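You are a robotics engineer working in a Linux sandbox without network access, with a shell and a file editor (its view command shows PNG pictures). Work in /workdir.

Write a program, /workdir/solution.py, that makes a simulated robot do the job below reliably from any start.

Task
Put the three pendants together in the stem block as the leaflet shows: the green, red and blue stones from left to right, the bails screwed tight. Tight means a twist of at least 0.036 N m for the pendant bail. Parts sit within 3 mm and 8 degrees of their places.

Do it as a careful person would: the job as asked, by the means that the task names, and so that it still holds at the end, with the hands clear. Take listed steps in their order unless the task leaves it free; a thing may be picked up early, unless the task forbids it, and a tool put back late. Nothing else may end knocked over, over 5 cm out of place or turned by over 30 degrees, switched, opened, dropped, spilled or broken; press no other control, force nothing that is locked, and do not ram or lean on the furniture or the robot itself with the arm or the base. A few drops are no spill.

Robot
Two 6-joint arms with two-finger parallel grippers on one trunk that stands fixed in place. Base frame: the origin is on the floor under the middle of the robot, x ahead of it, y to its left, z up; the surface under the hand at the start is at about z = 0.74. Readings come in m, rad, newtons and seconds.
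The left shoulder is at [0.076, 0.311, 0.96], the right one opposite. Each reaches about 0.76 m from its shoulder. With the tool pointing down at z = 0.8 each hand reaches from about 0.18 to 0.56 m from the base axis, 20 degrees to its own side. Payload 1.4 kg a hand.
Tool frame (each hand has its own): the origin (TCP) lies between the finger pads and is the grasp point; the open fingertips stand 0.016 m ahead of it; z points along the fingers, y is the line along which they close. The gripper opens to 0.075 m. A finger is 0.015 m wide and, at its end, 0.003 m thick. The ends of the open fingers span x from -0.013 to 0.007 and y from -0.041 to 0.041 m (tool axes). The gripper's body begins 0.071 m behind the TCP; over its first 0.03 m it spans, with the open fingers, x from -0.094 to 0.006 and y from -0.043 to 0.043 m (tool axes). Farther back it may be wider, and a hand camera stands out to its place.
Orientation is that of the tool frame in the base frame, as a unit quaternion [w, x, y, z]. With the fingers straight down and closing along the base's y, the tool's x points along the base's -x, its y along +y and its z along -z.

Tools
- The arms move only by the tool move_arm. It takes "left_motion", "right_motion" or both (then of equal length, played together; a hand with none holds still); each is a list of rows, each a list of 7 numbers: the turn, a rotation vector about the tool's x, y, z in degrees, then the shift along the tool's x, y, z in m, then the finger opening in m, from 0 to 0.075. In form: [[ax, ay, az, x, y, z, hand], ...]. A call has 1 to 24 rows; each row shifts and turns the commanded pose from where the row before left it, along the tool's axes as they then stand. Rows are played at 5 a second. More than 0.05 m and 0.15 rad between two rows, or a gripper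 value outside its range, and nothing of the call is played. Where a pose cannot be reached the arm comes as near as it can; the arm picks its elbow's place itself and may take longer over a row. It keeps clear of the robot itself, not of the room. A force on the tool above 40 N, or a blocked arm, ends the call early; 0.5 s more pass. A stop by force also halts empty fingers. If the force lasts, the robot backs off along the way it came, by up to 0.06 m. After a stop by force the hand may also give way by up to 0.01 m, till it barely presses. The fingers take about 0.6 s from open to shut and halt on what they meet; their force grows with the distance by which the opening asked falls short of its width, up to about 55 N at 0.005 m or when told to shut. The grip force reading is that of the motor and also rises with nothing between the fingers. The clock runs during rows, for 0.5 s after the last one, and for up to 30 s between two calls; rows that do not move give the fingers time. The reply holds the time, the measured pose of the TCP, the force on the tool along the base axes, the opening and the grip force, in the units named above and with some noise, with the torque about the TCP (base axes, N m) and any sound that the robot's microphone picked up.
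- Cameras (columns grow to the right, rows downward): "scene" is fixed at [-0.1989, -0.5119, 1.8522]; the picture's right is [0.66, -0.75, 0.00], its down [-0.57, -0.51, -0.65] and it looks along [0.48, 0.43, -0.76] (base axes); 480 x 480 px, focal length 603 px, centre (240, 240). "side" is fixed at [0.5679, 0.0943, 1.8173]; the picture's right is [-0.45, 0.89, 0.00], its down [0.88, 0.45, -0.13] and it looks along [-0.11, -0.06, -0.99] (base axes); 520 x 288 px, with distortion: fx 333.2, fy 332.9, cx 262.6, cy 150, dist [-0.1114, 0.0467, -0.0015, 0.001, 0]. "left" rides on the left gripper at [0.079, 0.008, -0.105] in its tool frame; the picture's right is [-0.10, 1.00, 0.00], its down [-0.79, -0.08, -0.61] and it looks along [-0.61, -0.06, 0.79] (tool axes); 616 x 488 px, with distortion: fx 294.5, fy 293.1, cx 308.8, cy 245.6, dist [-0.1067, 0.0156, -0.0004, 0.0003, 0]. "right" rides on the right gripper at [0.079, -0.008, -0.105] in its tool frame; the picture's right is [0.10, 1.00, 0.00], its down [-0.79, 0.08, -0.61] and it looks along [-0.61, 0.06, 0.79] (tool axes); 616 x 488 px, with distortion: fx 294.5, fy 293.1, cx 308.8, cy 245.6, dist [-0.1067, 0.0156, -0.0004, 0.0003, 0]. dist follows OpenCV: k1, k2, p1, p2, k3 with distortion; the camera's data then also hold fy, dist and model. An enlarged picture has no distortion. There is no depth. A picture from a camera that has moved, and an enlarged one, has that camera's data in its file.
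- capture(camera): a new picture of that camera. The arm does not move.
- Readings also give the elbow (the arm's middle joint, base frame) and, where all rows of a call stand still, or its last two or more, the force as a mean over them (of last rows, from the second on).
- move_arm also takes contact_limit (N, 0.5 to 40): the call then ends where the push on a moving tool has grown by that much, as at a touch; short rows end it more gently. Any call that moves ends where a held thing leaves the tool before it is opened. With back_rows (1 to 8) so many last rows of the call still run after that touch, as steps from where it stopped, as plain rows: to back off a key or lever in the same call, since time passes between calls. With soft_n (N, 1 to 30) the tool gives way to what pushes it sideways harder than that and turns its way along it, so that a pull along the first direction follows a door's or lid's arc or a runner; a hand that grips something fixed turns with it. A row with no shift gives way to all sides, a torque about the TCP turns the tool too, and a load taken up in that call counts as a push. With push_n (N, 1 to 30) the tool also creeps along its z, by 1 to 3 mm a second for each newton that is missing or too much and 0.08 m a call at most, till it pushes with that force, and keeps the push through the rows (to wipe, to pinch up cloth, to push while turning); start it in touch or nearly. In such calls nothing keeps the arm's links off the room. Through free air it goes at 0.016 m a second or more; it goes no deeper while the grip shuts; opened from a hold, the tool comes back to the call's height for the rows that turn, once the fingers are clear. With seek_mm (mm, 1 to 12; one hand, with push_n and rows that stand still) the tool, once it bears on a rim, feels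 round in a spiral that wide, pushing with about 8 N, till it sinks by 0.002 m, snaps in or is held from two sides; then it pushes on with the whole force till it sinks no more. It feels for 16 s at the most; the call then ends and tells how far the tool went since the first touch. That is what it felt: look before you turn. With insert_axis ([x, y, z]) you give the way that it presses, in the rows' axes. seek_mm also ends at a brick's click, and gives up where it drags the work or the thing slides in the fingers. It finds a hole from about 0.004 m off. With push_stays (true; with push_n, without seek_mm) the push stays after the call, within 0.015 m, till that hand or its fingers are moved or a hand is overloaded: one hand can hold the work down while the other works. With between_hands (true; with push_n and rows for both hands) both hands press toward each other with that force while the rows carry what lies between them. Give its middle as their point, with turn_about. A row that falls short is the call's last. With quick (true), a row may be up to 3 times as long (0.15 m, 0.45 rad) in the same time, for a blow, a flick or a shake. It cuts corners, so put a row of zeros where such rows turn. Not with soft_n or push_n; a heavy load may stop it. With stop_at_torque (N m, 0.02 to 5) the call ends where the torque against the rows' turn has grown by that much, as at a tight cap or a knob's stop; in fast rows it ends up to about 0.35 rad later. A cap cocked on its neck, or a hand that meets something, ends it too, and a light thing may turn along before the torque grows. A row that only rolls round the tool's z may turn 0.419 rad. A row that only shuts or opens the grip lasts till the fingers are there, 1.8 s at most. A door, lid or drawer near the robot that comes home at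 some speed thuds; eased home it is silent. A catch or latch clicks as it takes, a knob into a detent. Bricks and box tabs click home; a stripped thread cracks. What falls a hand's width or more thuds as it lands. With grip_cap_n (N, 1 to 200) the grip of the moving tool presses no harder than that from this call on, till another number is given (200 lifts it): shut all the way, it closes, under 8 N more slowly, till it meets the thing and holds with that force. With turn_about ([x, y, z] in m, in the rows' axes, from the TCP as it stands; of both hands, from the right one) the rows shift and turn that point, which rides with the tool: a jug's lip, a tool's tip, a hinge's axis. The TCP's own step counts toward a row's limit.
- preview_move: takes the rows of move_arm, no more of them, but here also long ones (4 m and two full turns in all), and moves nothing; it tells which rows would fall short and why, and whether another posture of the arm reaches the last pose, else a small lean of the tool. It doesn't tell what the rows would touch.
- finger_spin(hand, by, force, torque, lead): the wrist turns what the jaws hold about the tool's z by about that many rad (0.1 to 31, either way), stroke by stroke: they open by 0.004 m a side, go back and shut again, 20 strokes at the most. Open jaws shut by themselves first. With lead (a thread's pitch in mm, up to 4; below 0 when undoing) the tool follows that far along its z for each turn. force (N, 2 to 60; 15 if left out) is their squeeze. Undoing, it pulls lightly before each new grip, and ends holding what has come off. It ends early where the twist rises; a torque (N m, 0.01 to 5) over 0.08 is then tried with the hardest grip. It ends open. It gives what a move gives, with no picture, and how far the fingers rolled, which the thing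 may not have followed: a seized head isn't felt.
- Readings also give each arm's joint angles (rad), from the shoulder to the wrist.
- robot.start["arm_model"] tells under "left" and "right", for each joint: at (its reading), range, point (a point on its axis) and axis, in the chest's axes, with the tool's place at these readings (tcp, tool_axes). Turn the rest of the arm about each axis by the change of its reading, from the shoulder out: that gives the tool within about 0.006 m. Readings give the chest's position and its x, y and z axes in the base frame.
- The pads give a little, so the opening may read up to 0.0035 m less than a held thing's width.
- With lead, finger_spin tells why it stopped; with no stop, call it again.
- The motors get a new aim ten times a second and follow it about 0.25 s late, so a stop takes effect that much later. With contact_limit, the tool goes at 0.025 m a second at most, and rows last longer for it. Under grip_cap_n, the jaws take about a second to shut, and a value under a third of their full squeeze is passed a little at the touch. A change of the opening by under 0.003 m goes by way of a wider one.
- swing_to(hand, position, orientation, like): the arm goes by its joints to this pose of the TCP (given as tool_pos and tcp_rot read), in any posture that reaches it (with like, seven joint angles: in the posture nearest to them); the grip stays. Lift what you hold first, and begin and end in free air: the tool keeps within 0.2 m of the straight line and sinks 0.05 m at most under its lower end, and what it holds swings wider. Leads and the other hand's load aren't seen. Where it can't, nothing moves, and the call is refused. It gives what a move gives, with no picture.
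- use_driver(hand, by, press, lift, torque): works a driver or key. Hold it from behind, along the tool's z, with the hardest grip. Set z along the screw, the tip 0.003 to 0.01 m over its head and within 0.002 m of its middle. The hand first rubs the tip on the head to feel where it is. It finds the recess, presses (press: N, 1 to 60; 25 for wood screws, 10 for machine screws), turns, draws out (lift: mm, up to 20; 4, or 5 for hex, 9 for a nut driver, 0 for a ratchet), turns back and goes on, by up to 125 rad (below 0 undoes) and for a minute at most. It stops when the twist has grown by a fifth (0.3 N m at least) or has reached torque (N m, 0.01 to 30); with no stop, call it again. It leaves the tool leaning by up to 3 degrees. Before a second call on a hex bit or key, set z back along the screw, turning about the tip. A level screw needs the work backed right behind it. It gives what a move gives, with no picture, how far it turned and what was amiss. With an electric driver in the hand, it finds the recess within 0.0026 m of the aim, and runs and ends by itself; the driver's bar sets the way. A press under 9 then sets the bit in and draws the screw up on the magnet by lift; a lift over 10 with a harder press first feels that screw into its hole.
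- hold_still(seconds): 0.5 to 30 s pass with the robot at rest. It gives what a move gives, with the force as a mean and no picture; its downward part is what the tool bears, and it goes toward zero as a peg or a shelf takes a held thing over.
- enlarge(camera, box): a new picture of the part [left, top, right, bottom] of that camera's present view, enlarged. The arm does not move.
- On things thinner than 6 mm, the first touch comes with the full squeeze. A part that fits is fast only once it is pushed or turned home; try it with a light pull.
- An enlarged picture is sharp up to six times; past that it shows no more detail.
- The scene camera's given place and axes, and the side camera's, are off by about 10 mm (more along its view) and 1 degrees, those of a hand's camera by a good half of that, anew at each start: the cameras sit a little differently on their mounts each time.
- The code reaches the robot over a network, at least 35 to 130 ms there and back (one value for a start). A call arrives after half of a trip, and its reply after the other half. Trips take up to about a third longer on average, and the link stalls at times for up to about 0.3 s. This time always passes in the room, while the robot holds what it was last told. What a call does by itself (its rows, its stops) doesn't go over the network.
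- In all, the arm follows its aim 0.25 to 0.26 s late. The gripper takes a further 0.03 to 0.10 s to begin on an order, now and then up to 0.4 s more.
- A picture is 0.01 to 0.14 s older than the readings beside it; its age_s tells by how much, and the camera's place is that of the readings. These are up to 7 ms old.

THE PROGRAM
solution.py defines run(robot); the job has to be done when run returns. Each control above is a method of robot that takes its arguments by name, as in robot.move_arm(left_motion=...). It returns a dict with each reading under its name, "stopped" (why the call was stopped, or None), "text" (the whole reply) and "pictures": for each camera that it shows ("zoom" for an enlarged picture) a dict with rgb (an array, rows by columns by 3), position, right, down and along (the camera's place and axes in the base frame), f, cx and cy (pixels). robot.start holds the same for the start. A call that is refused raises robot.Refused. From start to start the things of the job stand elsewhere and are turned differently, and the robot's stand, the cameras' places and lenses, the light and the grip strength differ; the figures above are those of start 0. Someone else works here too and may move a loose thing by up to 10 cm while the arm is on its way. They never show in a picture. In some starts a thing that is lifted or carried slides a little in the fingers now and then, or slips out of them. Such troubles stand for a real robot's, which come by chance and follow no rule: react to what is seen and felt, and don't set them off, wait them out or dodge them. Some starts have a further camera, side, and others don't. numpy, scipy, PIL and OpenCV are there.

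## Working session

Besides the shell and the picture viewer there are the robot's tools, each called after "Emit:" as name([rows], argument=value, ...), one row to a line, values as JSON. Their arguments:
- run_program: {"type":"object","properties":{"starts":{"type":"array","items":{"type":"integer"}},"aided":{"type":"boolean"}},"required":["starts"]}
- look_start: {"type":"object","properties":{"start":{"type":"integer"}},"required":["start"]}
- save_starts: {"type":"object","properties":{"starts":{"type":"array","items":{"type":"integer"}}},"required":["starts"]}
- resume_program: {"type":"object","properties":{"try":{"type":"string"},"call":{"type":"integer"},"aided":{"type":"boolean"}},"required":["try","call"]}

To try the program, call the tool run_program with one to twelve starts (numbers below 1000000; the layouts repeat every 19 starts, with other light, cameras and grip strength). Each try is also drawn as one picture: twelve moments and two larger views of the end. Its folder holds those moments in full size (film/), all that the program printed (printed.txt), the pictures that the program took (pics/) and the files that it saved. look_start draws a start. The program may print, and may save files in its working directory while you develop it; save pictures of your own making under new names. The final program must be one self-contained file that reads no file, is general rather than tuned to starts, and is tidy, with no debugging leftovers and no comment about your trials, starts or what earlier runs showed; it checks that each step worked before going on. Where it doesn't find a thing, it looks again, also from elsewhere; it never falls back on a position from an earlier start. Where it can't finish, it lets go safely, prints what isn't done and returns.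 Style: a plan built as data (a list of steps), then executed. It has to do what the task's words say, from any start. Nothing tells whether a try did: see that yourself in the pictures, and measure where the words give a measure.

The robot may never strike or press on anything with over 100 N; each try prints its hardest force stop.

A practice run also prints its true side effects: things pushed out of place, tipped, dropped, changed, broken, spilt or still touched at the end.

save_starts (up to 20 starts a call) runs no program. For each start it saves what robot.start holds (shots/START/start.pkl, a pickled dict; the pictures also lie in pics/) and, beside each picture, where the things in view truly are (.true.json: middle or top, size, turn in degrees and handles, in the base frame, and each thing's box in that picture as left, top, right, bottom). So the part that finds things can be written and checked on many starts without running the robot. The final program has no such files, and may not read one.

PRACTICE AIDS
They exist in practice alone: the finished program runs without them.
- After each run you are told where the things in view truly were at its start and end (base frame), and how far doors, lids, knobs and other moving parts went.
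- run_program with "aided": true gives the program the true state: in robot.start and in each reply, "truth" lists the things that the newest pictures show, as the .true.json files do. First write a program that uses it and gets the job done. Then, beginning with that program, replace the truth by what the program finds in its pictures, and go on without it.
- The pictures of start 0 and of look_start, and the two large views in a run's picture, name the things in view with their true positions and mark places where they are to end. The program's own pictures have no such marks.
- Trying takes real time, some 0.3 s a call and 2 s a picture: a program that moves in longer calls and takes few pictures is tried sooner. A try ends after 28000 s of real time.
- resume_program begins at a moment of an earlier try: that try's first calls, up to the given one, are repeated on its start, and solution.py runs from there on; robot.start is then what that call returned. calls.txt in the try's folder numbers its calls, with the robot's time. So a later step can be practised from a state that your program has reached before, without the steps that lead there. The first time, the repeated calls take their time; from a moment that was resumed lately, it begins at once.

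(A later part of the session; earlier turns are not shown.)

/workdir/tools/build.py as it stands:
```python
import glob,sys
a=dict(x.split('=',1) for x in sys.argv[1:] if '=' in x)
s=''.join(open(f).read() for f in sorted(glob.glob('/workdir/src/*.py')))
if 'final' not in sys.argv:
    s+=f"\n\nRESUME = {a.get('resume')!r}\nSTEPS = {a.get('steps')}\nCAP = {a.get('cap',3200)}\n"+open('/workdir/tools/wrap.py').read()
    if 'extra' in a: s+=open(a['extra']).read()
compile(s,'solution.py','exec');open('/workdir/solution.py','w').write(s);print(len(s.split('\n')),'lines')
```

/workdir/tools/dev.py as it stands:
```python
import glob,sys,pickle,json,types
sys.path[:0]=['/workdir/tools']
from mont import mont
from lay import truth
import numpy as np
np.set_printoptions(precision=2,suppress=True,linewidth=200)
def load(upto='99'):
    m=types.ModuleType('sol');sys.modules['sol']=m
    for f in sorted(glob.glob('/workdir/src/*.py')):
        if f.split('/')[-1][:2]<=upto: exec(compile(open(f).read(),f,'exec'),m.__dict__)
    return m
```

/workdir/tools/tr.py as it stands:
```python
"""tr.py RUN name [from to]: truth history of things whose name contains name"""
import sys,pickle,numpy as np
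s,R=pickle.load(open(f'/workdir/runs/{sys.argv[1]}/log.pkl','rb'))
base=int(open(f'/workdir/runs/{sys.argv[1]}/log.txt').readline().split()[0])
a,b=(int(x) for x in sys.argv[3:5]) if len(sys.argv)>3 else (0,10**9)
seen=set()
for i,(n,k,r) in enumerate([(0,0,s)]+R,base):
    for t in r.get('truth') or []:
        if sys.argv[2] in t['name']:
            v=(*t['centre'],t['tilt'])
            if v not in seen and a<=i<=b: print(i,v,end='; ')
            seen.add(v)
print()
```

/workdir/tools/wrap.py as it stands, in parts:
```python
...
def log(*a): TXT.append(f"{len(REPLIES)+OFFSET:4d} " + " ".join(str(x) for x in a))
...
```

Emit:
run_program(starts=[234,235,236,237,238,239,240,241,242,243], aided=true)

```text
start 234: the program ran to its end; ended at 1258 s after 667 calls; force stops 0; side effects: none; picture: runs/033_start234/film.png
truly, at the start (base frame, m): stem block middle [0.556, -0.008, 0.75], turned 119.0 degrees; pendant stem middle [0.602, 0.335, 0.774], turned -89.0 degrees; pierced dome middle [0.537, 0.334, 0.765], turned -89.0 degrees; green stone bead middle [0.395, 0.341, 0.746], turned 152.0 degrees; pierced dome middle [0.57, -0.18, 0.767], turned -90.0 degrees; pendant stem middle [0.603, 0.265, 0.774], turned -89.0 degrees; pierced dome middle [0.538, 0.264, 0.765], turned -89.0 degrees; red stone bead middle [0.451, 0.009, 0.746], turned 162.0 degrees; pierced dome middle [0.57, -0.25, 0.767], turned -90.0 degrees; pendant stem middle [0.604, 0.195, 0.774], turned -89.0 degrees; pierced dome middle [0.539, 0.194, 0.765], turned -89.0 degrees; blue stone bead middle [0.452, 0.366, 0.755], turned 62.0 degrees; pierced dome middle [0.57, -0.32, 0.767], turned -90.0 degrees; pendant bail middle [0.422, -0.175, 0.752], turned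 63.0 degrees; pendant bail middle [0.416, -0.278, 0.752], turned -34.0 degrees; pendant bail middle [0.567, -0.385, 0.752], turned 96.0 degrees
truly, at the end (base frame, m): stem block middle [0.309, 0.014, 0.75], turned -91.0 degrees; pendant stem middle [0.311, 0.083, 0.774], turned -92.0 degrees; pierced dome middle [0.312, 0.084, 0.779], turned 97.0 degrees; green stone bead middle [0.395, 0.341, 0.746], turned 152.0 degrees; pierced dome middle [0.57, -0.18, 0.767], turned -90.0 degrees; pendant stem middle [0.31, 0.014, 0.774], turned 179.0 degrees; pierced dome middle [0.328, -0.008, 0.764], turned 161.0 degrees; red stone bead middle [0.451, 0.009, 0.746], turned 162.0 degrees; pierced dome middle [0.57, -0.25, 0.767], turned -90.0 degrees; pendant stem middle [0.308, -0.056, 0.774], turned 178.0 degrees; pierced dome middle [0.54, 0.194, 0.765], turned -89.0 degrees; blue stone bead middle [0.453, 0.366, 0.755], turned 62.0 degrees; pierced dome middle [0.57, -0.32, 0.767], turned -90.0 degrees; pendant bail middle [0.422, -0.175, 0.752], turned 63.0 degrees; pendant bail middle [0.416, -0.278, 0.752], turned -34.0 degrees; pendant bail middle [0.567, -0.385, 0.752], turned 96.0 degrees
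Stopped, since the left arm stopped: out of reach. Not done: fit the middle lower dome; fit the right lower dome; fit the green stone; fit the red stone; fit the blue stone; fit the left upper dome; fit the middle upper dome; fit the right upper dome; fit the left bail; fit the middle bail; fit the right bail
 297 TROUBLE the left arm stopped: dropped
 407 TROUBLE the left arm stopped: dropped
 496 TROUBLE the left arm stopped: stopped in row 6 (left hand): the held thing left the tool; the commanded p
 555 TROUBLE the left arm stopped: out of reach
 609 TROUBLE the left arm stopped: out of reach
 662 TROUBLE the left arm stopped: out of reach

start 235: the program ran to its end; ended at 2339 s after 1167 calls; force stops 0; side effects: none; picture: runs/033_start235/film.png
truly, at the start (base frame, m): stem block middle [0.434, 0.025, 0.75], turned 23.0 degrees; pendant stem middle [0.612, 0.356, 0.774], turned -95.0 degrees; pierced dome middle [0.548, 0.362, 0.765], turned -95.0 degrees; green stone bead middle [0.473, -0.056, 0.746], turned 101.0 degrees; pierced dome middle [0.58, -0.179, 0.767], turned -87.0 degrees; pendant stem middle [0.607, 0.287, 0.774], turned -95.0 degrees; pierced dome middle [0.542, 0.292, 0.765], turned -95.0 degrees; red stone bead middle [0.543, -0.032, 0.746], turned 162.0 degrees; pierced dome middle [0.583, -0.248, 0.767], turned -87.0 degrees; pendant stem middle [0.601, 0.217, 0.774], turned -95.0 degrees; pierced dome middle [0.536, 0.222, 0.765], turned -95.0 degrees; blue stone bead middle [0.606, 0.126, 0.746], turned 110.0 degrees; pierced dome middle [0.586, -0.318, 0.767], turned -87.0 degrees; pendant bail middle [0.394, -0.219, 0.752], turned 116.0 degrees; pendant bail middle [0.516, -0.252, 0.761], turned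 -129.0 degrees; pendant bail middle [0.474, -0.286, 0.761], turned -52.0 degrees
truly, at the end (base frame, m): stem block middle [0.319, 0.019, 0.75], turned -81.0 degrees; pendant stem middle [0.309, 0.089, 0.774], turned -171.0 degrees; pierced dome middle [0.31, 0.089, 0.779], turned 112.0 degrees; green stone bead middle [0.309, 0.089, 0.783], turned 144.0 degrees; pierced dome middle [0.31, 0.089, 0.788], turned -21.0 degrees; pendant stem middle [0.32, 0.019, 0.774], turned -171.0 degrees; pierced dome middle [0.321, 0.019, 0.779], turned 158.0 degrees; red stone bead middle [0.32, 0.019, 0.783], turned -12.0 degrees; pierced dome middle [0.32, 0.02, 0.788], turned 24.0 degrees; pendant stem middle [0.331, -0.05, 0.774], turned -170.0 degrees; pierced dome middle [0.331, -0.05, 0.779], turned -148.0 degrees; blue stone bead middle [0.33, -0.05, 0.783], turned 36.0 degrees; pierced dome middle [0.432, -0.154, 0.75], turned -39.0 degrees; pendant bail middle [0.394, -0.219, 0.752], turned 116.0 degrees; pendant bail middle [0.517, -0.252, 0.761], turned -129.0 degrees; pendant bail middle [0.474, -0.286, 0.761], turned -52.0 degrees
Stopped, since not found: right upper dome. Not done: fit the right upper dome; fit the left bail; fit the middle bail; fit the right bail
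 467 TROUBLE the right arm stopped: dropped
 563 TROUBLE the right arm stopped: dropped
 643 TROUBLE the right arm stopped: stopped in row 3 (right hand): the held thing left the tool; the commanded
 759 TROUBLE the right arm stopped: dropped
 861 TROUBLE not found: right upper dome
 962 TROUBLE not found: right upper dome

start 236: the program ran to its end; ended at 1192 s after 663 calls; force stops 0; side effects: none; picture: runs/033_start236/film.png
truly, at the start (base frame, m): stem block middle [0.468, 0.01, 0.75], turned 179.0 degrees; pendant stem middle [0.595, 0.34, 0.774], turned -90.0 degrees; pierced dome middle [0.53, 0.34, 0.765], turned -90.0 degrees; green stone bead middle [0.689, 0.347, 0.746], turned -47.0 degrees; pierced dome middle [0.57, -0.18, 0.767], turned -90.0 degrees; pendant stem middle [0.595, 0.27, 0.774], turned -90.0 degrees; pierced dome middle [0.53, 0.27, 0.765], turned -90.0 degrees; red stone bead middle [0.435, 0.237, 0.755], turned 37.0 degrees; pierced dome middle [0.57, -0.25, 0.767], turned -90.0 degrees; pendant stem middle [0.595, 0.2, 0.774], turned -90.0 degrees; pierced dome middle [0.53, 0.2, 0.765], turned -90.0 degrees; blue stone bead middle [0.457, 0.397, 0.746], turned -119.0 degrees; pierced dome middle [0.57, -0.32, 0.767], turned -90.0 degrees; pendant bail middle [0.468, -0.119, 0.746], turned 14.0 degrees; pendant bail middle [0.418, -0.251, 0.752], turned -144.0 degrees; pendant bail middle [0.432, -0.334, 0.761], turned -146.0 degrees
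truly, at the end (base frame, m): stem block middle [0.307, 0.01, 0.75], turned -91.0 degrees; pendant stem middle [0.308, 0.08, 0.774], turned -91.0 degrees; pierced dome middle [0.308, 0.079, 0.779], turned 117.0 degrees; green stone bead middle [0.308, 0.079, 0.783], turned -71.0 degrees; pierced dome middle [0.57, -0.18, 0.767], turned -90.0 degrees; pendant stem middle [0.307, 0.009, 0.774], turned 179.0 degrees; pierced dome middle [0.308, 0.009, 0.779], turned 13.0 degrees; red stone bead middle [0.307, 0.009, 0.783], turned 13.0 degrees; pierced dome middle [0.57, -0.25, 0.767], turned -90.0 degrees; pendant stem middle [0.305, -0.06, 0.774], turned 179.0 degrees; pierced dome middle [0.305, -0.06, 0.779], turned 43.0 degrees; blue stone bead middle [0.305, -0.06, 0.783], turned 32.0 degrees; pierced dome middle [0.57, -0.32, 0.767], turned -90.0 degrees; pendant bail middle [0.468, -0.119, 0.746], turned 14.0 degrees; pendant bail middle [0.418, -0.251, 0.752], turned -144.0 degrees; pendant bail middle [0.432, -0.334, 0.761], turned -146.0 degrees
 378 TROUBLE the left arm stopped: dropped
 475 TROUBLE the left arm stopped: dropped
 578 TROUBLE the left arm stopped: dropped

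start 237: the program ran to its end; ended at 1216 s after 706 calls; force stops 0; side effects: none; picture: runs/033_start237/film.png
truly, at the start (base frame, m): stem block middle [0.437, -0.021, 0.75], turned 148.0 degrees; pendant stem middle [0.595, 0.34, 0.774], turned -90.0 degrees; pierced dome middle [0.53, 0.34, 0.765], turned -90.0 degrees; green stone bead middle [0.655, 0.3, 0.746], turned -126.0 degrees; pierced dome middle [0.57, -0.18, 0.767], turned -90.0 degrees; pendant stem middle [0.595, 0.27, 0.774], turned -90.0 degrees; pierced dome middle [0.53, 0.27, 0.765], turned -90.0 degrees; red stone bead middle [0.523, -0.022, 0.746], turned 55.0 degrees; pierced dome middle [0.57, -0.25, 0.767], turned -90.0 degrees; pendant stem middle [0.595, 0.2, 0.774], turned -90.0 degrees; pierced dome middle [0.53, 0.2, 0.765], turned -90.0 degrees; blue stone bead middle [0.413, 0.183, 0.746], turned 171.0 degrees; pierced dome middle [0.57, -0.32, 0.767], turned -90.0 degrees; pendant bail middle [0.432, -0.183, 0.761], turned 46.0 degrees; pendant bail middle [0.408, -0.277, 0.752], turned -169.0 degrees; pendant bail middle [0.555, -0.379, 0.752], turned 152.0 degrees
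truly, at the end (base frame, m): stem block middle [0.304, -0.004, 0.75], turned -93.0 degrees; pendant stem middle [0.308, 0.065, 0.774], turned -93.0 degrees; pierced dome middle [0.307, 0.065, 0.779], turned 118.0 degrees; green stone bead middle [0.307, 0.066, 0.783], turned 20.0 degrees; pierced dome middle [0.57, -0.18, 0.767], turned -90.0 degrees; pierced dome middle [0.304, -0.004, 0.779], turned -97.0 degrees; red stone bead middle [0.304, -0.005, 0.783], turned 57.0 degrees; pierced dome middle [0.57, -0.25, 0.767], turned -90.0 degrees; pendant stem middle [0.301, -0.074, 0.774], turned 177.0 degrees; pierced dome middle [0.301, -0.074, 0.779], turned 57.0 degrees; blue stone bead middle [0.301, -0.074, 0.783], turned 178.0 degrees; pierced dome middle [0.57, -0.32, 0.767], turned -90.0 degrees; pendant bail middle [0.432, -0.183, 0.761], turned 46.0 degrees; pendant bail middle [0.408, -0.277, 0.752], turned -169.0 degrees; pendant bail middle [0.555, -0.379, 0.752], turned 152.0 degrees; dome board middle [0.53, -0.25, 0.756], turned -90.0 degrees
 369 TROUBLE the left arm stopped: dropped
 501 TROUBLE the right arm stopped: dropped
 624 TROUBLE the left arm stopped: dropped

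start 238: the program ran to its end; ended at 1917 s after 1062 calls; force stops 0; side effects: none; picture: runs/033_start238/film.png
truly, at the start (base frame, m): stem block middle [0.499, 0.009, 0.75], turned -87.0 degrees; pendant stem middle [0.591, 0.362, 0.774], turned -80.0 degrees; pierced dome middle [0.527, 0.351, 0.765], turned -80.0 degrees; green stone bead middle [0.542, 0.065, 0.746], turned -80.0 degrees; pierced dome middle [0.555, -0.177, 0.767], turned -90.0 degrees; pendant stem middle [0.603, 0.293, 0.774], turned -80.0 degrees; pierced dome middle [0.539, 0.282, 0.765], turned -80.0 degrees; red stone bead middle [0.446, 0.363, 0.755], turned 118.0 degrees; pierced dome middle [0.555, -0.247, 0.767], turned -90.0 degrees; pendant stem middle [0.615, 0.224, 0.774], turned -80.0 degrees; pierced dome middle [0.551, 0.213, 0.765], turned -80.0 degrees; blue stone bead middle [0.433, -0.005, 0.746], turned -10.0 degrees; pierced dome middle [0.556, -0.317, 0.767], turned -90.0 degrees; pendant bail middle [0.557, -0.116, 0.746], turned -179.0 degrees; pendant bail middle [0.493, -0.309, 0.761], turned -123.0 degrees; pendant bail middle [0.447, -0.382, 0.746], turned 13.0 degrees
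truly, at the end (base frame, m): stem block middle [0.302, 0.024, 0.75], turned -85.0 degrees; pendant stem middle [0.297, 0.094, 0.774], turned -175.0 degrees; pierced dome middle [0.297, 0.094, 0.779], turned 119.0 degrees; green stone bead middle [0.297, 0.094, 0.783], turned -119.0 degrees; pierced dome middle [0.298, 0.094, 0.788], turned -26.0 degrees; pendant stem middle [0.303, 0.024, 0.774], turned -175.0 degrees; pierced dome middle [0.303, 0.023, 0.779], turned -56.0 degrees; red stone bead middle [0.302, 0.023, 0.783], turned 91.0 degrees; pierced dome middle [0.303, 0.023, 0.788], turned 4.0 degrees; pendant stem middle [0.308, -0.047, 0.774], turned -175.0 degrees; pierced dome middle [0.308, -0.046, 0.779], turned -84.0 degrees; blue stone bead middle [0.308, -0.046, 0.783], turned 71.0 degrees; pierced dome middle [0.308, -0.047, 0.788], turned 48.0 degrees; pendant bail middle [0.297, 0.094, 0.808], turned -7.0 degrees; pendant bail middle [0.308, -0.047, 0.808], turned -71.0 degrees; pendant bail middle [0.303, 0.024, 0.808], turned 79.0 degrees
 613 TROUBLE the left bail is not where it was
 680 TROUBLE the right arm stopped: dropped
 818 TROUBLE the right arm stopped: dropped
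 954 TROUBLE the right arm stopped: dropped

start 239: the program ran to its end; ended at 2413 s after 1190 calls; force stops 0; side effects: none; picture: runs/033_start239/film.png
truly, at the start (base frame, m): stem block middle [0.548, 0.051, 0.75], turned 53.0 degrees; pendant stem middle [0.591, 0.377, 0.774], turned -94.0 degrees; pierced dome middle [0.526, 0.381, 0.765], turned -94.0 degrees; green stone bead middle [0.485, 0.471, 0.746], turned -136.0 degrees; pierced dome middle [0.587, -0.156, 0.767], turned -104.0 degrees; pendant stem middle [0.586, 0.307, 0.774], turned -94.0 degrees; pierced dome middle [0.521, 0.312, 0.765], turned -94.0 degrees; red stone bead middle [0.376, 0.379, 0.746], turned 32.0 degrees; pierced dome middle [0.57, -0.224, 0.767], turned -104.0 degrees; pendant stem middle [0.582, 0.238, 0.774], turned -94.0 degrees; pierced dome middle [0.517, 0.242, 0.765], turned -94.0 degrees; blue stone bead middle [0.454, 0.213, 0.755], turned 5.0 degrees; pierced dome middle [0.554, -0.292, 0.767], turned -104.0 degrees; pendant bail middle [0.462, -0.096, 0.761], turned 98.0 degrees; pendant bail middle [0.46, -0.165, 0.761], turned 28.0 degrees; pendant bail middle [0.444, -0.248, 0.761], turned 101.0 degrees
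truly, at the end (base frame, m): stem block middle [0.308, 0.02, 0.75], turned -88.0 degrees; pendant stem middle [0.305, 0.09, 0.774], turned -88.0 degrees; pierced dome middle [0.305, 0.09, 0.779], turned 108.0 degrees; green stone bead middle [0.305, 0.09, 0.783], turned 60.0 degrees; pierced dome middle [0.306, 0.09, 0.788], turned -147.0 degrees; pendant stem middle [0.309, 0.02, 0.774], turned -178.0 degrees; pierced dome middle [0.309, 0.02, 0.779], turned 77.0 degrees; red stone bead middle [0.309, 0.02, 0.784], turned 18.0 degrees; pierced dome middle [0.309, 0.019, 0.788], turned -14.0 degrees; pendant stem middle [0.311, -0.05, 0.774], turned -178.0 degrees; pierced dome middle [0.311, -0.05, 0.779], turned 47.0 degrees; blue stone bead middle [0.312, -0.05, 0.783], turned 170.0 degrees; pierced dome middle [0.43, -0.172, 0.751], turned -41.0 degrees; pendant bail middle [0.462, -0.096, 0.761], turned 98.0 degrees; pendant bail middle [0.46, -0.165, 0.761], turned 28.0 degrees; pendant bail middle [0.444, -0.248, 0.761], turned 101.0 degrees
Stopped, since not found: right upper dome. Not done: fit the right upper dome; fit the left bail; fit the middle bail; fit the right bail
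 145 TROUBLE the block is not where it was
 577 TROUBLE the right arm stopped: dropped
 689 TROUBLE the right arm stopped: dropped
 784 TROUBLE the right arm stopped: dropped
 886 TROUBLE not found: right upper dome
 987 TROUBLE not found: right upper dome

start 240: the program ran to its end; ended at 1595 s after 823 calls; force stops 0; side effects: none; picture: runs/033_start240/film.png
truly, at the start (base frame, m): stem block middle [0.502, 0.105, 0.75], turned 177.0 degrees; pendant stem middle [0.6, 0.447, 0.774], turned -95.0 degrees; pierced dome middle [0.535, 0.452, 0.765], turned -95.0 degrees; green stone bead middle [0.614, 0.184, 0.746], turned -118.0 degrees; pierced dome middle [0.582, -0.11, 0.767], turned -86.0 degrees; pendant stem middle [0.594, 0.377, 0.774], turned -95.0 degrees; pierced dome middle [0.529, 0.383, 0.765], turned -95.0 degrees; red stone bead middle [0.443, 0.403, 0.755], turned 92.0 degrees; pierced dome middle [0.586, -0.18, 0.767], turned -86.0 degrees; pendant stem middle [0.588, 0.307, 0.774], turned -95.0 degrees; pierced dome middle [0.523, 0.313, 0.765], turned -95.0 degrees; blue stone bead middle [0.459, 0.17, 0.746], turned 41.0 degrees; pierced dome middle [0.591, -0.249, 0.767], turned -86.0 degrees; pendant bail middle [0.412, -0.006, 0.752], turned -139.0 degrees; pendant bail middle [0.398, -0.108, 0.752], turned 167.0 degrees; pendant bail middle [0.415, -0.243, 0.752], turned 22.0 degrees
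truly, at the end (base frame, m): stem block middle [0.315, 0.022, 0.75], turned -93.0 degrees; pendant stem middle [0.32, 0.092, 0.774], turned 86.0 degrees; pierced dome middle [0.54, 0.452, 0.765], turned -94.0 degrees; green stone bead middle [0.614, 0.184, 0.746], turned -118.0 degrees; pierced dome middle [0.582, -0.11, 0.767], turned -86.0 degrees; pendant stem middle [0.315, 0.022, 0.774], turned -4.0 degrees; pierced dome middle [0.536, 0.382, 0.765], turned -94.0 degrees; red stone bead middle [0.45, 0.401, 0.755], turned 93.0 degrees; pierced dome middle [0.586, -0.18, 0.767], turned -86.0 degrees; pendant stem middle [0.312, -0.048, 0.774], turned 177.0 degrees; pierced dome middle [0.561, 0.336, 0.753], turned -150.0 degrees; blue stone bead middle [0.459, 0.17, 0.746], turned 41.0 degrees; pierced dome middle [0.591, -0.249, 0.767], turned -86.0 degrees; pendant bail middle [0.412, -0.006, 0.752], turned -139.0 degrees; pendant bail middle [0.398, -0.108, 0.752], turned 167.0 degrees; pendant bail middle [0.415, -0.243, 0.752], turned 22.0 degrees
 189 TROUBLE the left arm stopped: dropped
 394 TROUBLE the left arm stopped: dropped
 477 TROUBLE the middle stem is not where it was
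 561 TROUBLE the middle stem is not in the fingers
 742 TROUBLE the left arm stopped: dropped

start 241: the program ran to its end; ended at 1669 s after 813 calls; force stops 0; side effects: none; picture: runs/033_start241/film.png
truly, at the start (base frame, m): stem block middle [0.352, 0.121, 0.75], turned -47.0 degrees; pendant stem middle [0.606, 0.459, 0.774], turned -91.0 degrees; pierced dome middle [0.541, 0.461, 0.765], turned -91.0 degrees; pierced dome middle [0.584, -0.127, 0.767], turned -98.0 degrees; pendant stem middle [0.604, 0.389, 0.774], turned -91.0 degrees; pierced dome middle [0.539, 0.391, 0.765], turned -91.0 degrees; red stone bead middle [0.607, 0.038, 0.746], turned -177.0 degrees; pierced dome middle [0.574, -0.196, 0.767], turned -98.0 degrees; pendant stem middle [0.603, 0.319, 0.774], turned -91.0 degrees; pierced dome middle [0.538, 0.321, 0.765], turned -91.0 degrees; blue stone bead middle [0.638, 0.409, 0.755], turned 27.0 degrees; pierced dome middle [0.564, -0.265, 0.767], turned -98.0 degrees; pendant bail middle [0.502, 0.012, 0.752], turned 117.0 degrees; pendant bail middle [0.453, -0.021, 0.752], turned -4.0 degrees; pendant bail middle [0.523, -0.218, 0.761], turned 69.0 degrees; dome board middle [0.534, -0.19, 0.756], turned -98.0 degrees
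truly, at the end (base frame, m): stem block middle [0.303, 0.016, 0.75], turned -83.0 degrees; pendant stem middle [0.296, 0.086, 0.774], turned -173.0 degrees; pierced dome middle [0.296, 0.086, 0.779], turned -63.0 degrees; pierced dome middle [0.584, -0.127, 0.767], turned -98.0 degrees; pendant stem middle [0.304, 0.016, 0.774], turned -173.0 degrees; pierced dome middle [0.559, 0.403, 0.754], turned -100.0 degrees; red stone bead middle [0.607, 0.038, 0.746], turned -177.0 degrees; pierced dome middle [0.574, -0.196, 0.767], turned -98.0 degrees; pendant stem middle [0.313, -0.053, 0.774], turned -173.0 degrees; pierced dome middle [0.537, 0.321, 0.765], turned -91.0 degrees; blue stone bead middle [0.638, 0.409, 0.755], turned 27.0 degrees; pierced dome middle [0.564, -0.265, 0.767], turned -98.0 degrees; pendant bail middle [0.502, 0.012, 0.752], turned 117.0 degrees; pendant bail middle [0.453, -0.021, 0.752], turned -4.0 degrees; pendant bail middle [0.523, -0.218, 0.761], turned 69.0 degrees; stone board middle [0.539, 0.391, 0.752], turned -91.0 degrees
Stopped, since not found: middle lower dome. Not done: fit the middle lower dome; fit the right lower dome; fit the green stone; fit the red stone; fit the blue stone; fit the left upper dome; fit the middle upper dome; fit the right upper dome; fit the left bail; fit the middle bail; fit the right bail
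 254 TROUBLE the left arm stopped: dropped
 359 TROUBLE the left arm stopped: dropped
 477 TROUBLE not found: middle lower dome
 586 TROUBLE not found: middle lower dome
 696 TROUBLE not found: middle lower dome
 809 TROUBLE not found: middle lower dome

start 242: the program ran to its end; ended at 1543 s after 845 calls; force stops 0; side effects: none; picture: runs/033_start242/film.png
truly, at the start (base frame, m): stem block middle [0.402, -0.038, 0.75], turned 142.0 degrees; pendant stem middle [0.592, 0.3, 0.774], turned -97.0 degrees; pierced dome middle [0.527, 0.308, 0.765], turned -97.0 degrees; green stone bead middle [0.385, 0.074, 0.746], turned -7.0 degrees; pierced dome middle [0.585, -0.229, 0.767], turned -94.0 degrees; pendant stem middle [0.583, 0.23, 0.774], turned -97.0 degrees; pierced dome middle [0.519, 0.238, 0.765], turned -97.0 degrees; red stone bead middle [0.535, 0.035, 0.746], turned 105.0 degrees; pierced dome middle [0.58, -0.298, 0.767], turned -94.0 degrees; pendant stem middle [0.575, 0.161, 0.774], turned -97.0 degrees; pierced dome middle [0.51, 0.169, 0.765], turned -97.0 degrees; blue stone bead middle [0.447, 0.084, 0.746], turned 93.0 degrees; pierced dome middle [0.575, -0.368, 0.767], turned -94.0 degrees; pendant bail middle [0.397, -0.189, 0.752], turned 63.0 degrees; pendant bail middle [0.524, -0.277, 0.761], turned -74.0 degrees; pendant bail middle [0.459, -0.393, 0.761], turned 166.0 degrees
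truly, at the end (base frame, m): stem block middle [0.288, -0.017, 0.75], turned -92.0 degrees; pendant stem middle [0.291, 0.053, 0.774], turned 178.0 degrees; pierced dome middle [0.29, 0.053, 0.779], turned 108.0 degrees; green stone bead middle [0.291, 0.052, 0.783], turned -69.0 degrees; pierced dome middle [0.291, 0.052, 0.788], turned 41.0 degrees; pendant stem middle [0.288, -0.017, 0.774], turned 179.0 degrees; pierced dome middle [0.289, -0.017, 0.779], turned 178.0 degrees; red stone bead middle [0.288, -0.017, 0.783], turned 23.0 degrees; pierced dome middle [0.288, -0.018, 0.788], turned -153.0 degrees; pendant stem middle [0.286, -0.087, 0.774], turned 178.0 degrees; pierced dome middle [0.287, -0.087, 0.779], turned -152.0 degrees; blue stone bead middle [0.286, -0.087, 0.783], turned 63.0 degrees; pierced dome middle [0.287, -0.087, 0.788], turned -168.0 degrees; pendant bail middle [0.397, -0.189, 0.752], turned 63.0 degrees; pendant bail middle [0.524, -0.277, 0.761], turned -74.0 degrees; pendant bail middle [0.459, -0.393, 0.761], turned 166.0 degrees
 498 TROUBLE the right arm stopped: dropped
 623 TROUBLE the right arm stopped: dropped
 746 TROUBLE the right arm stopped: dropped

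start 243: the program ran to its end; ended at 1342 s after 716 calls; force stops 0; side effects: none; picture: runs/033_start243/film.png
truly, at the start (base frame, m): stem block middle [0.509, -0.041, 0.75], turned 167.0 degrees; pendant stem middle [0.615, 0.266, 0.774], turned -92.0 degrees; pierced dome middle [0.55, 0.269, 0.765], turned -92.0 degrees; green stone bead middle [0.522, 0.381, 0.746], turned -16.0 degrees; pierced dome middle [0.579, -0.235, 0.767], turned -89.0 degrees; pendant stem middle [0.612, 0.196, 0.774], turned -92.0 degrees; pierced dome middle [0.547, 0.199, 0.765], turned -92.0 degrees; red stone bead middle [0.501, 0.227, 0.755], turned -76.0 degrees; pierced dome middle [0.58, -0.305, 0.767], turned -89.0 degrees; pendant stem middle [0.61, 0.127, 0.774], turned -92.0 degrees; pierced dome middle [0.545, 0.129, 0.765], turned -92.0 degrees; blue stone bead middle [0.446, 0.052, 0.746], turned -168.0 degrees; pierced dome middle [0.581, -0.375, 0.767], turned -89.0 degrees; pendant bail middle [0.525, -0.12, 0.752], turned -43.0 degrees; pendant bail middle [0.415, -0.239, 0.752], turned 88.0 degrees; pendant bail middle [0.367, -0.272, 0.752], turned 162.0 degrees
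truly, at the end (base frame, m): stem block middle [0.298, -0.017, 0.75], turned -98.0 degrees; pendant stem middle [0.308, 0.052, 0.774], turned -98.0 degrees; pierced dome middle [0.309, 0.052, 0.779], turned -37.0 degrees; green stone bead middle [0.308, 0.052, 0.783], turned -54.0 degrees; pierced dome middle [0.579, -0.235, 0.767], turned -89.0 degrees; pierced dome middle [0.299, -0.017, 0.779], turned 162.0 degrees; red stone bead middle [0.299, -0.017, 0.783], turned -109.0 degrees; pierced dome middle [0.58, -0.305, 0.767], turned -89.0 degrees; pendant stem middle [0.29, -0.086, 0.774], turned 172.0 degrees; pierced dome middle [0.29, -0.086, 0.779], turned 82.0 degrees; blue stone bead middle [0.29, -0.086, 0.783], turned -36.0 degrees; pierced dome middle [0.581, -0.375, 0.767], turned -89.0 degrees; pendant bail middle [0.525, -0.12, 0.752], turned -43.0 degrees; pendant bail middle [0.415, -0.239, 0.752], turned 88.0 degrees; pendant bail middle [0.367, -0.272, 0.752], turned 162.0 degrees; dome board middle [0.54, -0.306, 0.756], turned -89.0 degrees
 109 TROUBLE the block is not where it was
 414 TROUBLE the left arm stopped: dropped
 515 TROUBLE the left arm stopped: dropped
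 623 TROUBLE the right arm stopped: dropped
```

```bash
cd /workdir && python tools/build.py final; W=130 tools/lg 033_start234 452 500 'fit block|fit left b|fit right b|stroke' | cut -c1-130 | tail -42; W=130 tools/lg 033_start234 540 556 'fit block|fit left b|fit right b' | cut -c1-130 | tail -16
```

```text
1705 lines
 453 travel r [369. -52.8 904.3] tilt 25 miss [-0.4 -2.1 -1.2] w 70.2
 455 travel r [302.8 -83.2 984.8] tilt 12 miss [-0.6 -0.4 -2.3] w 70.2
 456 STEP 7 fit the middle lower dome t 786.0
 457 travel r [279.5 2.6 845.] tilt 18 miss [-0.4 1.5 3.2] w 70.2
 460 travel r [306.6 -19.1 845.] tilt 18 miss [0.4 -0.1 -0.1] w 70.2
 461 = discover middle lower dome False
 461 = discover middle lower dome False
 461 = discover middle lower dome False
 461 identify middle lower dome [308.9 11.6 750.] False
 462 travel r [339.1 -51.3 845.] tilt 18 miss [1.3 1.1 2.4] w 70.2
 465 travel r [314.8 -26.5 845.] tilt 18 miss [-0.9 0.1 -0.6] w 70.2
 466 = discover middle lower dome False
 466 = discover middle lower dome False
 466 fit middle lower dome: sup 0.74 sur 1.8 d [-7.3 0.1 -0.3] [-0.1 -0.3 -0.3] 
 466 fit middle lower dome: sup 0.82 sur 0.7 d [-0.6 -0.2 -0.3] [0.1 0.2 -2.5] 
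 466 = discover middle lower dome True [332.6 -14. 764.9] tilt 179.9 yaw 178
 466 identify middle lower dome [345.2 -21.1 750.] True [332.6 -14. 764.9] 179.9
 467 travel r [250. -420. 950.] tilt 0 miss [1.6 -0.2 -0.7] w 70.2
 469 travel l [330.3 -9.7 813.9] tilt 45 miss [-1.9 -3.1 -0.5] w 53.8
 470 fit middle lower dome: sup 0.65 sur 1.5 d [-0.8 -1.7 -0.1] [-0.5 0.1 1.2] 
 470 fit middle lower dome: sup 0.57 sur 1.0 d [-0.8 -1.8 -0.2] [0.6 0.9 2.4] 
 470 = middle lower dome in None [332.1 -14.9 765.] axis [-0. -0.2] yaw 178.6
 471 glide l miss [-0.6 -3.1 0.5] [-0.4 -0.3 -0.4] z 38.7 F [-0.3, 0.5, 2.3] Tz 0.03 w 53.8
 472 fit middle lower dome: sup 0.70 sur 0.8 d [-0.1 0.1 -0.4] [0.3 0.1 0.4] 
 472 fit middle lower dome: sup 0.68 sur 0.5 d [-0. 0.1 -0.4] [0.7 -0.3 -0.9] 
 472 = middle lower dome in None [332.2 -15.3 764.6] axis [-0. -0.1] yaw 178.6
 479 fit middle lower dome: sup 0.76 sur 1.8 d [1. -0.1 -0.1] [0.3 0.2 0.] 
 479 fit middle lower dome: sup 0.69 sur 1.1 d [1.6 -0.9 -0.3] [-0.4 1.4 1.1] 
 479 = middle lower dome in None [332.1 -15.2 764.7] axis [-0.1 -0.1] yaw 178.7
 486 fit middle lower dome: sup 0.69 sur 0.8 d [0. -0.2 -0.2] [-0. -0.2 -0.2] 
 486 fit middle lower dome: sup 0.77 sur 2.5 d [-2.1 -1. 0.2] [6. 3.2 -0.1] 
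 486 = middle lower dome in None [332.1 -15.2 764.6] axis [-0. -0.1] yaw 178.6
 493 fit middle lower dome: sup 0.74 sur 0.6 d [0.1 0.1 -0.3] [0.1 0. 0.4] 
 493 fit middle lower dome: sup 0.70 sur 3.0 d [-2.2 0.8 -0.] [7.8 2.9 -0.1] 
 493 = middle lower dome in None [332.1 -15.2 764.7] axis [-0. -0.1] yaw 178.7
 495 grip l (0, 15) -> 39.4 14.0
 495 = middle lower dome before [4.8 -0. 10.5] axis [47.9 0.7] yaw -69.2
 496 !! move_arm stopped in row 6 (left hand): the held thing left the tool; the commanded pose is now the measured one t: 872.1 |
 496 TROUBLE the left arm stopped: stopped in row 6 (left hand): the held thing left the tool; the commanded pose is now the measu
 496 RECOVER
 497 grip l (0.0381,) -> 38.2 0.1
 498 glide l miss [-1.2 -0.9 4.] [-0.2 -0.1 -0.2] z 97.5 F [-0.7, -0.3, -3.2] Tz 0.02 w 38.2
 540 travel r [443.6 -132.9 908.9] tilt 28 miss [1.6 -0.6 -0.7] w 70.2
 543 travel r [369. -52.8 904.3] tilt 25 miss [0.6 2.1 1.3] w 70.2
 545 travel r [302.8 -83.2 984.8] tilt 12 miss [-0.4 -0.7 1.2] w 70.2
 546 STEP 7 fit the middle lower dome t 974.4
 547 travel r [298.2 -19.6 845.] tilt 18 miss [-0.9 1.9 2.5] w 70.2
 550 travel r [323.6 -43.3 845.] tilt 18 miss [-0.6 1.3 -0.2] w 70.2
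 551 = discover middle lower dome False
 551 fit middle lower dome: sup 0.63 sur 2.2 d [-9.3 0.5 -0.5] [-0.1 -0. -1.2] 
 551 fit middle lower dome: sup 0.85 sur 0.5 d [-0.8 0. -0.1] [0.1 0.1 0.1] 
 551 = discover middle lower dome True [328.4 -8.3 765.] tilt 180.0 yaw 179
 551 identify middle lower dome [328.3 -12.8 750.] True [328.4 -8.3 765.] 180.0
 553 travel r [250. -420. 950.] tilt 0 miss [0.2 0.5 0.7] w 70.2
 555 TROUBLE the left arm stopped: out of reach
 555 RECOVER
 556 grip l (0.0662,) -> 66.3 0.0
```

```bash
cd /workdir && W=130 tools/lg 033_start235 606 644 'fit block|fit left b|fit right b|stroke|= middle' | cut -c1-130 | tail -26; grep -h identify runs/033_start235/log.txt | tail -8 | head -3;  grep -h identify runs/033_start239/log.txt | tail -8 | head -4; grep -h identify runs/033_start241/log.txt | tail -12 | head -5
```

```text
 607 travel r [369. -52.8 904.3] tilt 25 miss [-0. 0.7 0.5] w 12.0
 609 travel r [302.8 -83.2 984.8] tilt 12 miss [0.2 -0.2 0.1] w 12.0
 610 STEP 13 fit the middle upper dome t 1065.0
 611 travel r [500.3 -220.6 845.] tilt 18 miss [1.6 -1.6 0.4] w 12.0
 614 travel r [492.8 -186.7 845.] tilt 18 miss [-0.9 0.5 0.9] w 12.0
 615 = discover middle upper dome False
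 615 fit middle upper dome: sup 0.82 sur 1.2 d [1.3 1.7 0.5] [0.5 -0. -6.1] 
 615 fit middle upper dome: sup 0.79 sur 0.5 d [-0.1 -0.4 0.2] [-0.1 -0.1 -1.6] 
 615 = discover middle upper dome True [524.3 -196.7 753.6] tilt 0.1 yaw -5
 615 identify middle upper dome [521.4 -198.2 750.] True [524.3 -196.7 753.6] 0.1
 616 travel r [524.5 -197.7 803.5] tilt 5 miss [0.6 0. -1.3] w 54.1
 617 fit middle upper dome: sup 0.91 sur 0.5 d [0.1 -0.3 -0.3] [-0.1 0.1 1.1] 
 618 glide r miss [0.2 0.1 0.8] [0. -0.2 -0.2] z 24.8 F [-0.6, 0.1, 2.2] Tz 0.05 w 54.1
 619 fit middle upper dome: sup 0.88 sur 0.9 d [-0.1 -0.5 -0.3] [-0. 0.2 -0.1] 
 626 fit middle upper dome: sup 0.84 sur 1.7 d [-0.3 0.9 -0.6] [-0.1 0.2 0.9] 
 633 fit middle upper dome: sup 0.88 sur 1.5 d [0.7 -0.8 -0.] [-0.2 0.1 -0.5] 
 640 fit middle upper dome: sup 0.90 sur 2.6 d [-0.4 2.4 0.] [-0.1 -0. 0.4] 
 642 grip r (0, 15) -> 31.2 3.3
 643 !! move_arm stopped in row 3 (right hand): the held thing left the tool; the commanded pose is now the measured one t: 1148.5
 643 TROUBLE the right arm stopped: stopped in row 3 (right hand): the held thing left the tool; the commanded pose is now the mea
 643 RECOVER
 644 grip r (0.0274,) -> 27.4 0.0
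 811 identify right upper dome [ 424.5 -161.3  750. ] False
 816 identify right upper dome [ 423.3 -152.8  750. ] False
 912 identify right upper dome [ 424.5 -161.3  750. ] False
 835 identify right upper dome [ 410.9 -149.7  750. ] False
 840 identify right upper dome [ 427.  -166.8  750. ] False
 937 identify right upper dome [ 410.9 -149.7  750. ] False
 942 identify right upper dome [ 426.9 -167.3  750. ] False
 427 identify middle lower dome [ 584.1 -619.   750. ] False
 432 identify middle lower dome [ 633.7 -617.9  750. ] False
 532 identify middle lower dome [538.4 391.8 750. ] False
 537 identify middle lower dome [562.8 407.2 750. ] False
 542 identify middle lower dome [ 632.8 -617.7  750. ] False
```

```bash
cd /workdir && python tools/rp.py 033_start234 466 493 w=400 out=a cols=2 >/dev/null; python tools/rp.py 033_start235 640 816 w=400 out=b cols=2 >/dev/null; python tools/rp.py 033_start239 837 840 raw w=400 out=c cols=2; python tools/rp.py 033_start241 534 537 raw w=400 out=d cols=2; python -c "
from PIL import Image
I=[Image.open(f'/workdir/tmp/{k}.png') for k in 'abcd'];w,h=I[0].size
m=Image.new('RGB',(2*w,2*h))
for k,i in enumerate(I): m.paste(i,(k%2*w,k//2*h))
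m.save('/workdir/tmp/m.png')"; W=130 tools/lg 033_start235 619 643 'fit|= middle' | cut -c1-130; python tools/tr.py 033_start235 dome 815 816 | tail -3
```

```text
 620 stroke r miss [-0.8 -0.7 -2.6] [-0. 0.1 -0.1] q3 -0.4
 621 stroke r miss [-0.9 -1.4 -2.6] [-0.1 0.1 -0.1] q3 -0.39
 622 stroke r miss [-0.2 -0.3 -2.5] [0. -0.2 -0.1] q3 -0.39
 623 stroke r miss [-0.1 -0.8 -2.4] [-0. 0.2 -0.1] q3 -0.39
 624 stroke r miss [-1.4 -0.7 -2.4] [-0.1 0.1 -0.] q3 -0.39
 627 stroke r miss [-0.7 -0.2 -2.7] [0. 0.1 -0.] q3 -0.38
 628 stroke r miss [0.3 0.2 -2.6] [-0.1 0. 0.1] q3 -0.37
 629 stroke r miss [-0. 0.3 -2.6] [-0.1 0.1 0.1] q3 -0.37
 630 stroke r miss [-0.7 -0.2 -2.7] [-0.1 0.1 0.] q3 -0.37
 631 stroke r miss [-1.5 -0.1 -2.6] [-0. 0.2 0.] q3 -0.37
 634 stroke r miss [-1.3 -1.1 -2.6] [-0.6 0. 0.1] q3 -0.37
 635 stroke r miss [0.9 -0.9 -2.7] [-1.1 -0. 0.3] q3 -0.35
 636 stroke r miss [-0.4 -0.9 -2.6] [-0.7 -0. 0.] q3 -0.35
 637 stroke r miss [-1.8 -0.9 -2.9] [-0.8 0.3 0.2] q3 -0.35
 638 stroke r miss [-1.1 -0.8 -3.1] [-1.1 -0.1 0.3] q3 -0.34
 642 grip r (0, 15) -> 31.2 3.3
 643 !! move_arm stopped in row 3 (right hand): the held thing left the tool; the commanded pose is now the measured one t: 1148.5
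 643 TROUBLE the right arm stopped: stopped in row 3 (right hand): the held thing left the tool; the commanded pose is now the mea
 643 RECOVER
```

View /workdir/tmp/m.png

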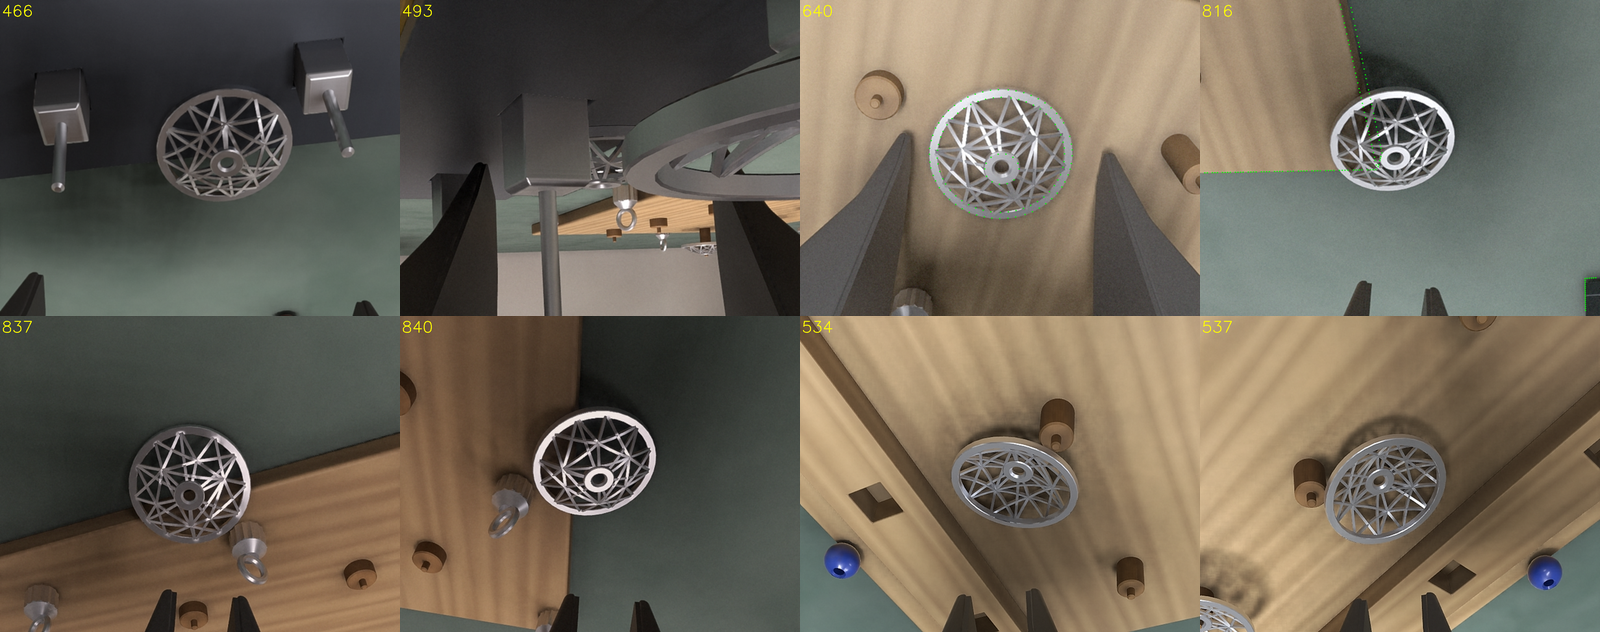

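```bash
cd /workdir && python - <<'E'
import pickle
s,R=pickle.load(open('runs/033_start234/log.pkl','rb'))
print([l for l in R[554][2]['text'].split('\n') if not l.startswith(('right','chest'))])
for run,c in (('235',816),('239',840),('241',537)):
    s,R=pickle.load(open(f'runs/033_start{run}/log.pkl','rb'))
    T=R[c-1][2]['truth'];T=T if isinstance(T,list) else T.get('things',T)
    print([(t['centre'],t['tilt']) for t in T if 'pierced' in t['name']])
E
sed -n 1,139p src/10_geom.py | grep -n "LOWEST\|HIGHEST\|^def \|^import\|^from"
```

```text
['t: 1008.1', 'left_tool_pos: [0.3209, -0.0157, 0.8431]', 'left_tcp_rot: [0.391, 0.089, 0.913, -0.077]', 'left_force: [0.2, -0.6, 0.8]', 'left_torque: [0.02, 0.03, 0.06]', 'left_gripper_width: 0.0542', 'left_grip_force: 0.1', 'left_joint angles: [1.023, 0.3, 0.0, 2.231, -0.063, 2.08, 0.644]', 'left_elbow: [0.111, 0.2158, 1.2119]', "left hand out of reach, approached as far as the arm can: row 5 (row 5: the arm would meet the robot's body; short by 0.02 m and 0.0 rad)", "left joints allow a turn about the tool's z of: [2.793, 0.0]"]
[([0.31, 0.089, 0.779], 180), ([0.31, 0.089, 0.788], 0), ([0.321, 0.019, 0.779], 180), ([0.32, 0.02, 0.788], 0), ([0.331, -0.05, 0.779], 180), ([0.432, -0.154, 0.75], 16)]
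[([0.305, 0.09, 0.779], 180), ([0.306, 0.09, 0.788], 0), ([0.309, 0.02, 0.779], 180), ([0.309, 0.019, 0.788], 0), ([0.311, -0.05, 0.779], 180), ([0.43, -0.172, 0.751], 19)]
[([0.296, 0.086, 0.779], 180), ([0.584, -0.127, 0.767], 0), ([0.559, 0.403, 0.754], 167), ([0.574, -0.196, 0.767], 0), ([0.537, 0.321, 0.765], 180), ([0.564, -0.265, 0.767], 0)]
1:import contextlib
2:import functools
3:import itertools
4:from dataclasses import dataclass, replace
6:import cv2
7:import numpy as np
8:from scipy.ndimage import gaussian_filter1d
9:from scipy.spatial.transform import Rotation
21:def rot(vector):
25:def rotvec(matrix):
29:def pose(place=(0, 0, 0), axes=np.eye(3)):
35:def level_pose(x, y, z, yaw=0.0):
39:def inverse(frame):
43:def carry(frame, points):
47:def nudged(frame, step):
52:def gap(goal, frame):
57:def raised(frame, height):
61:def yaw_of(frame):
65:def wrapped(angle, period=2 * np.pi):
69:def norm(vectors):
73:def unit(vectors):
77:def cross_matrix(v):
87:LOWEST = np.array([-2.0, -1.536, -1.05, -3.107, -1.536, -2.06])  # the elbow is kept from stretching out
88:HIGHEST = np.array([2.0, 2.06, 1.48, -.035, 1.536, 2.06])
93:def arm_base(side):
97:def chain(joints):
108:def solve_joints(tool):
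126:def gravity_torques(joints):
136:def hand_axes(heading, tilt=0.0, lean=0.0, roll=0.0):
```

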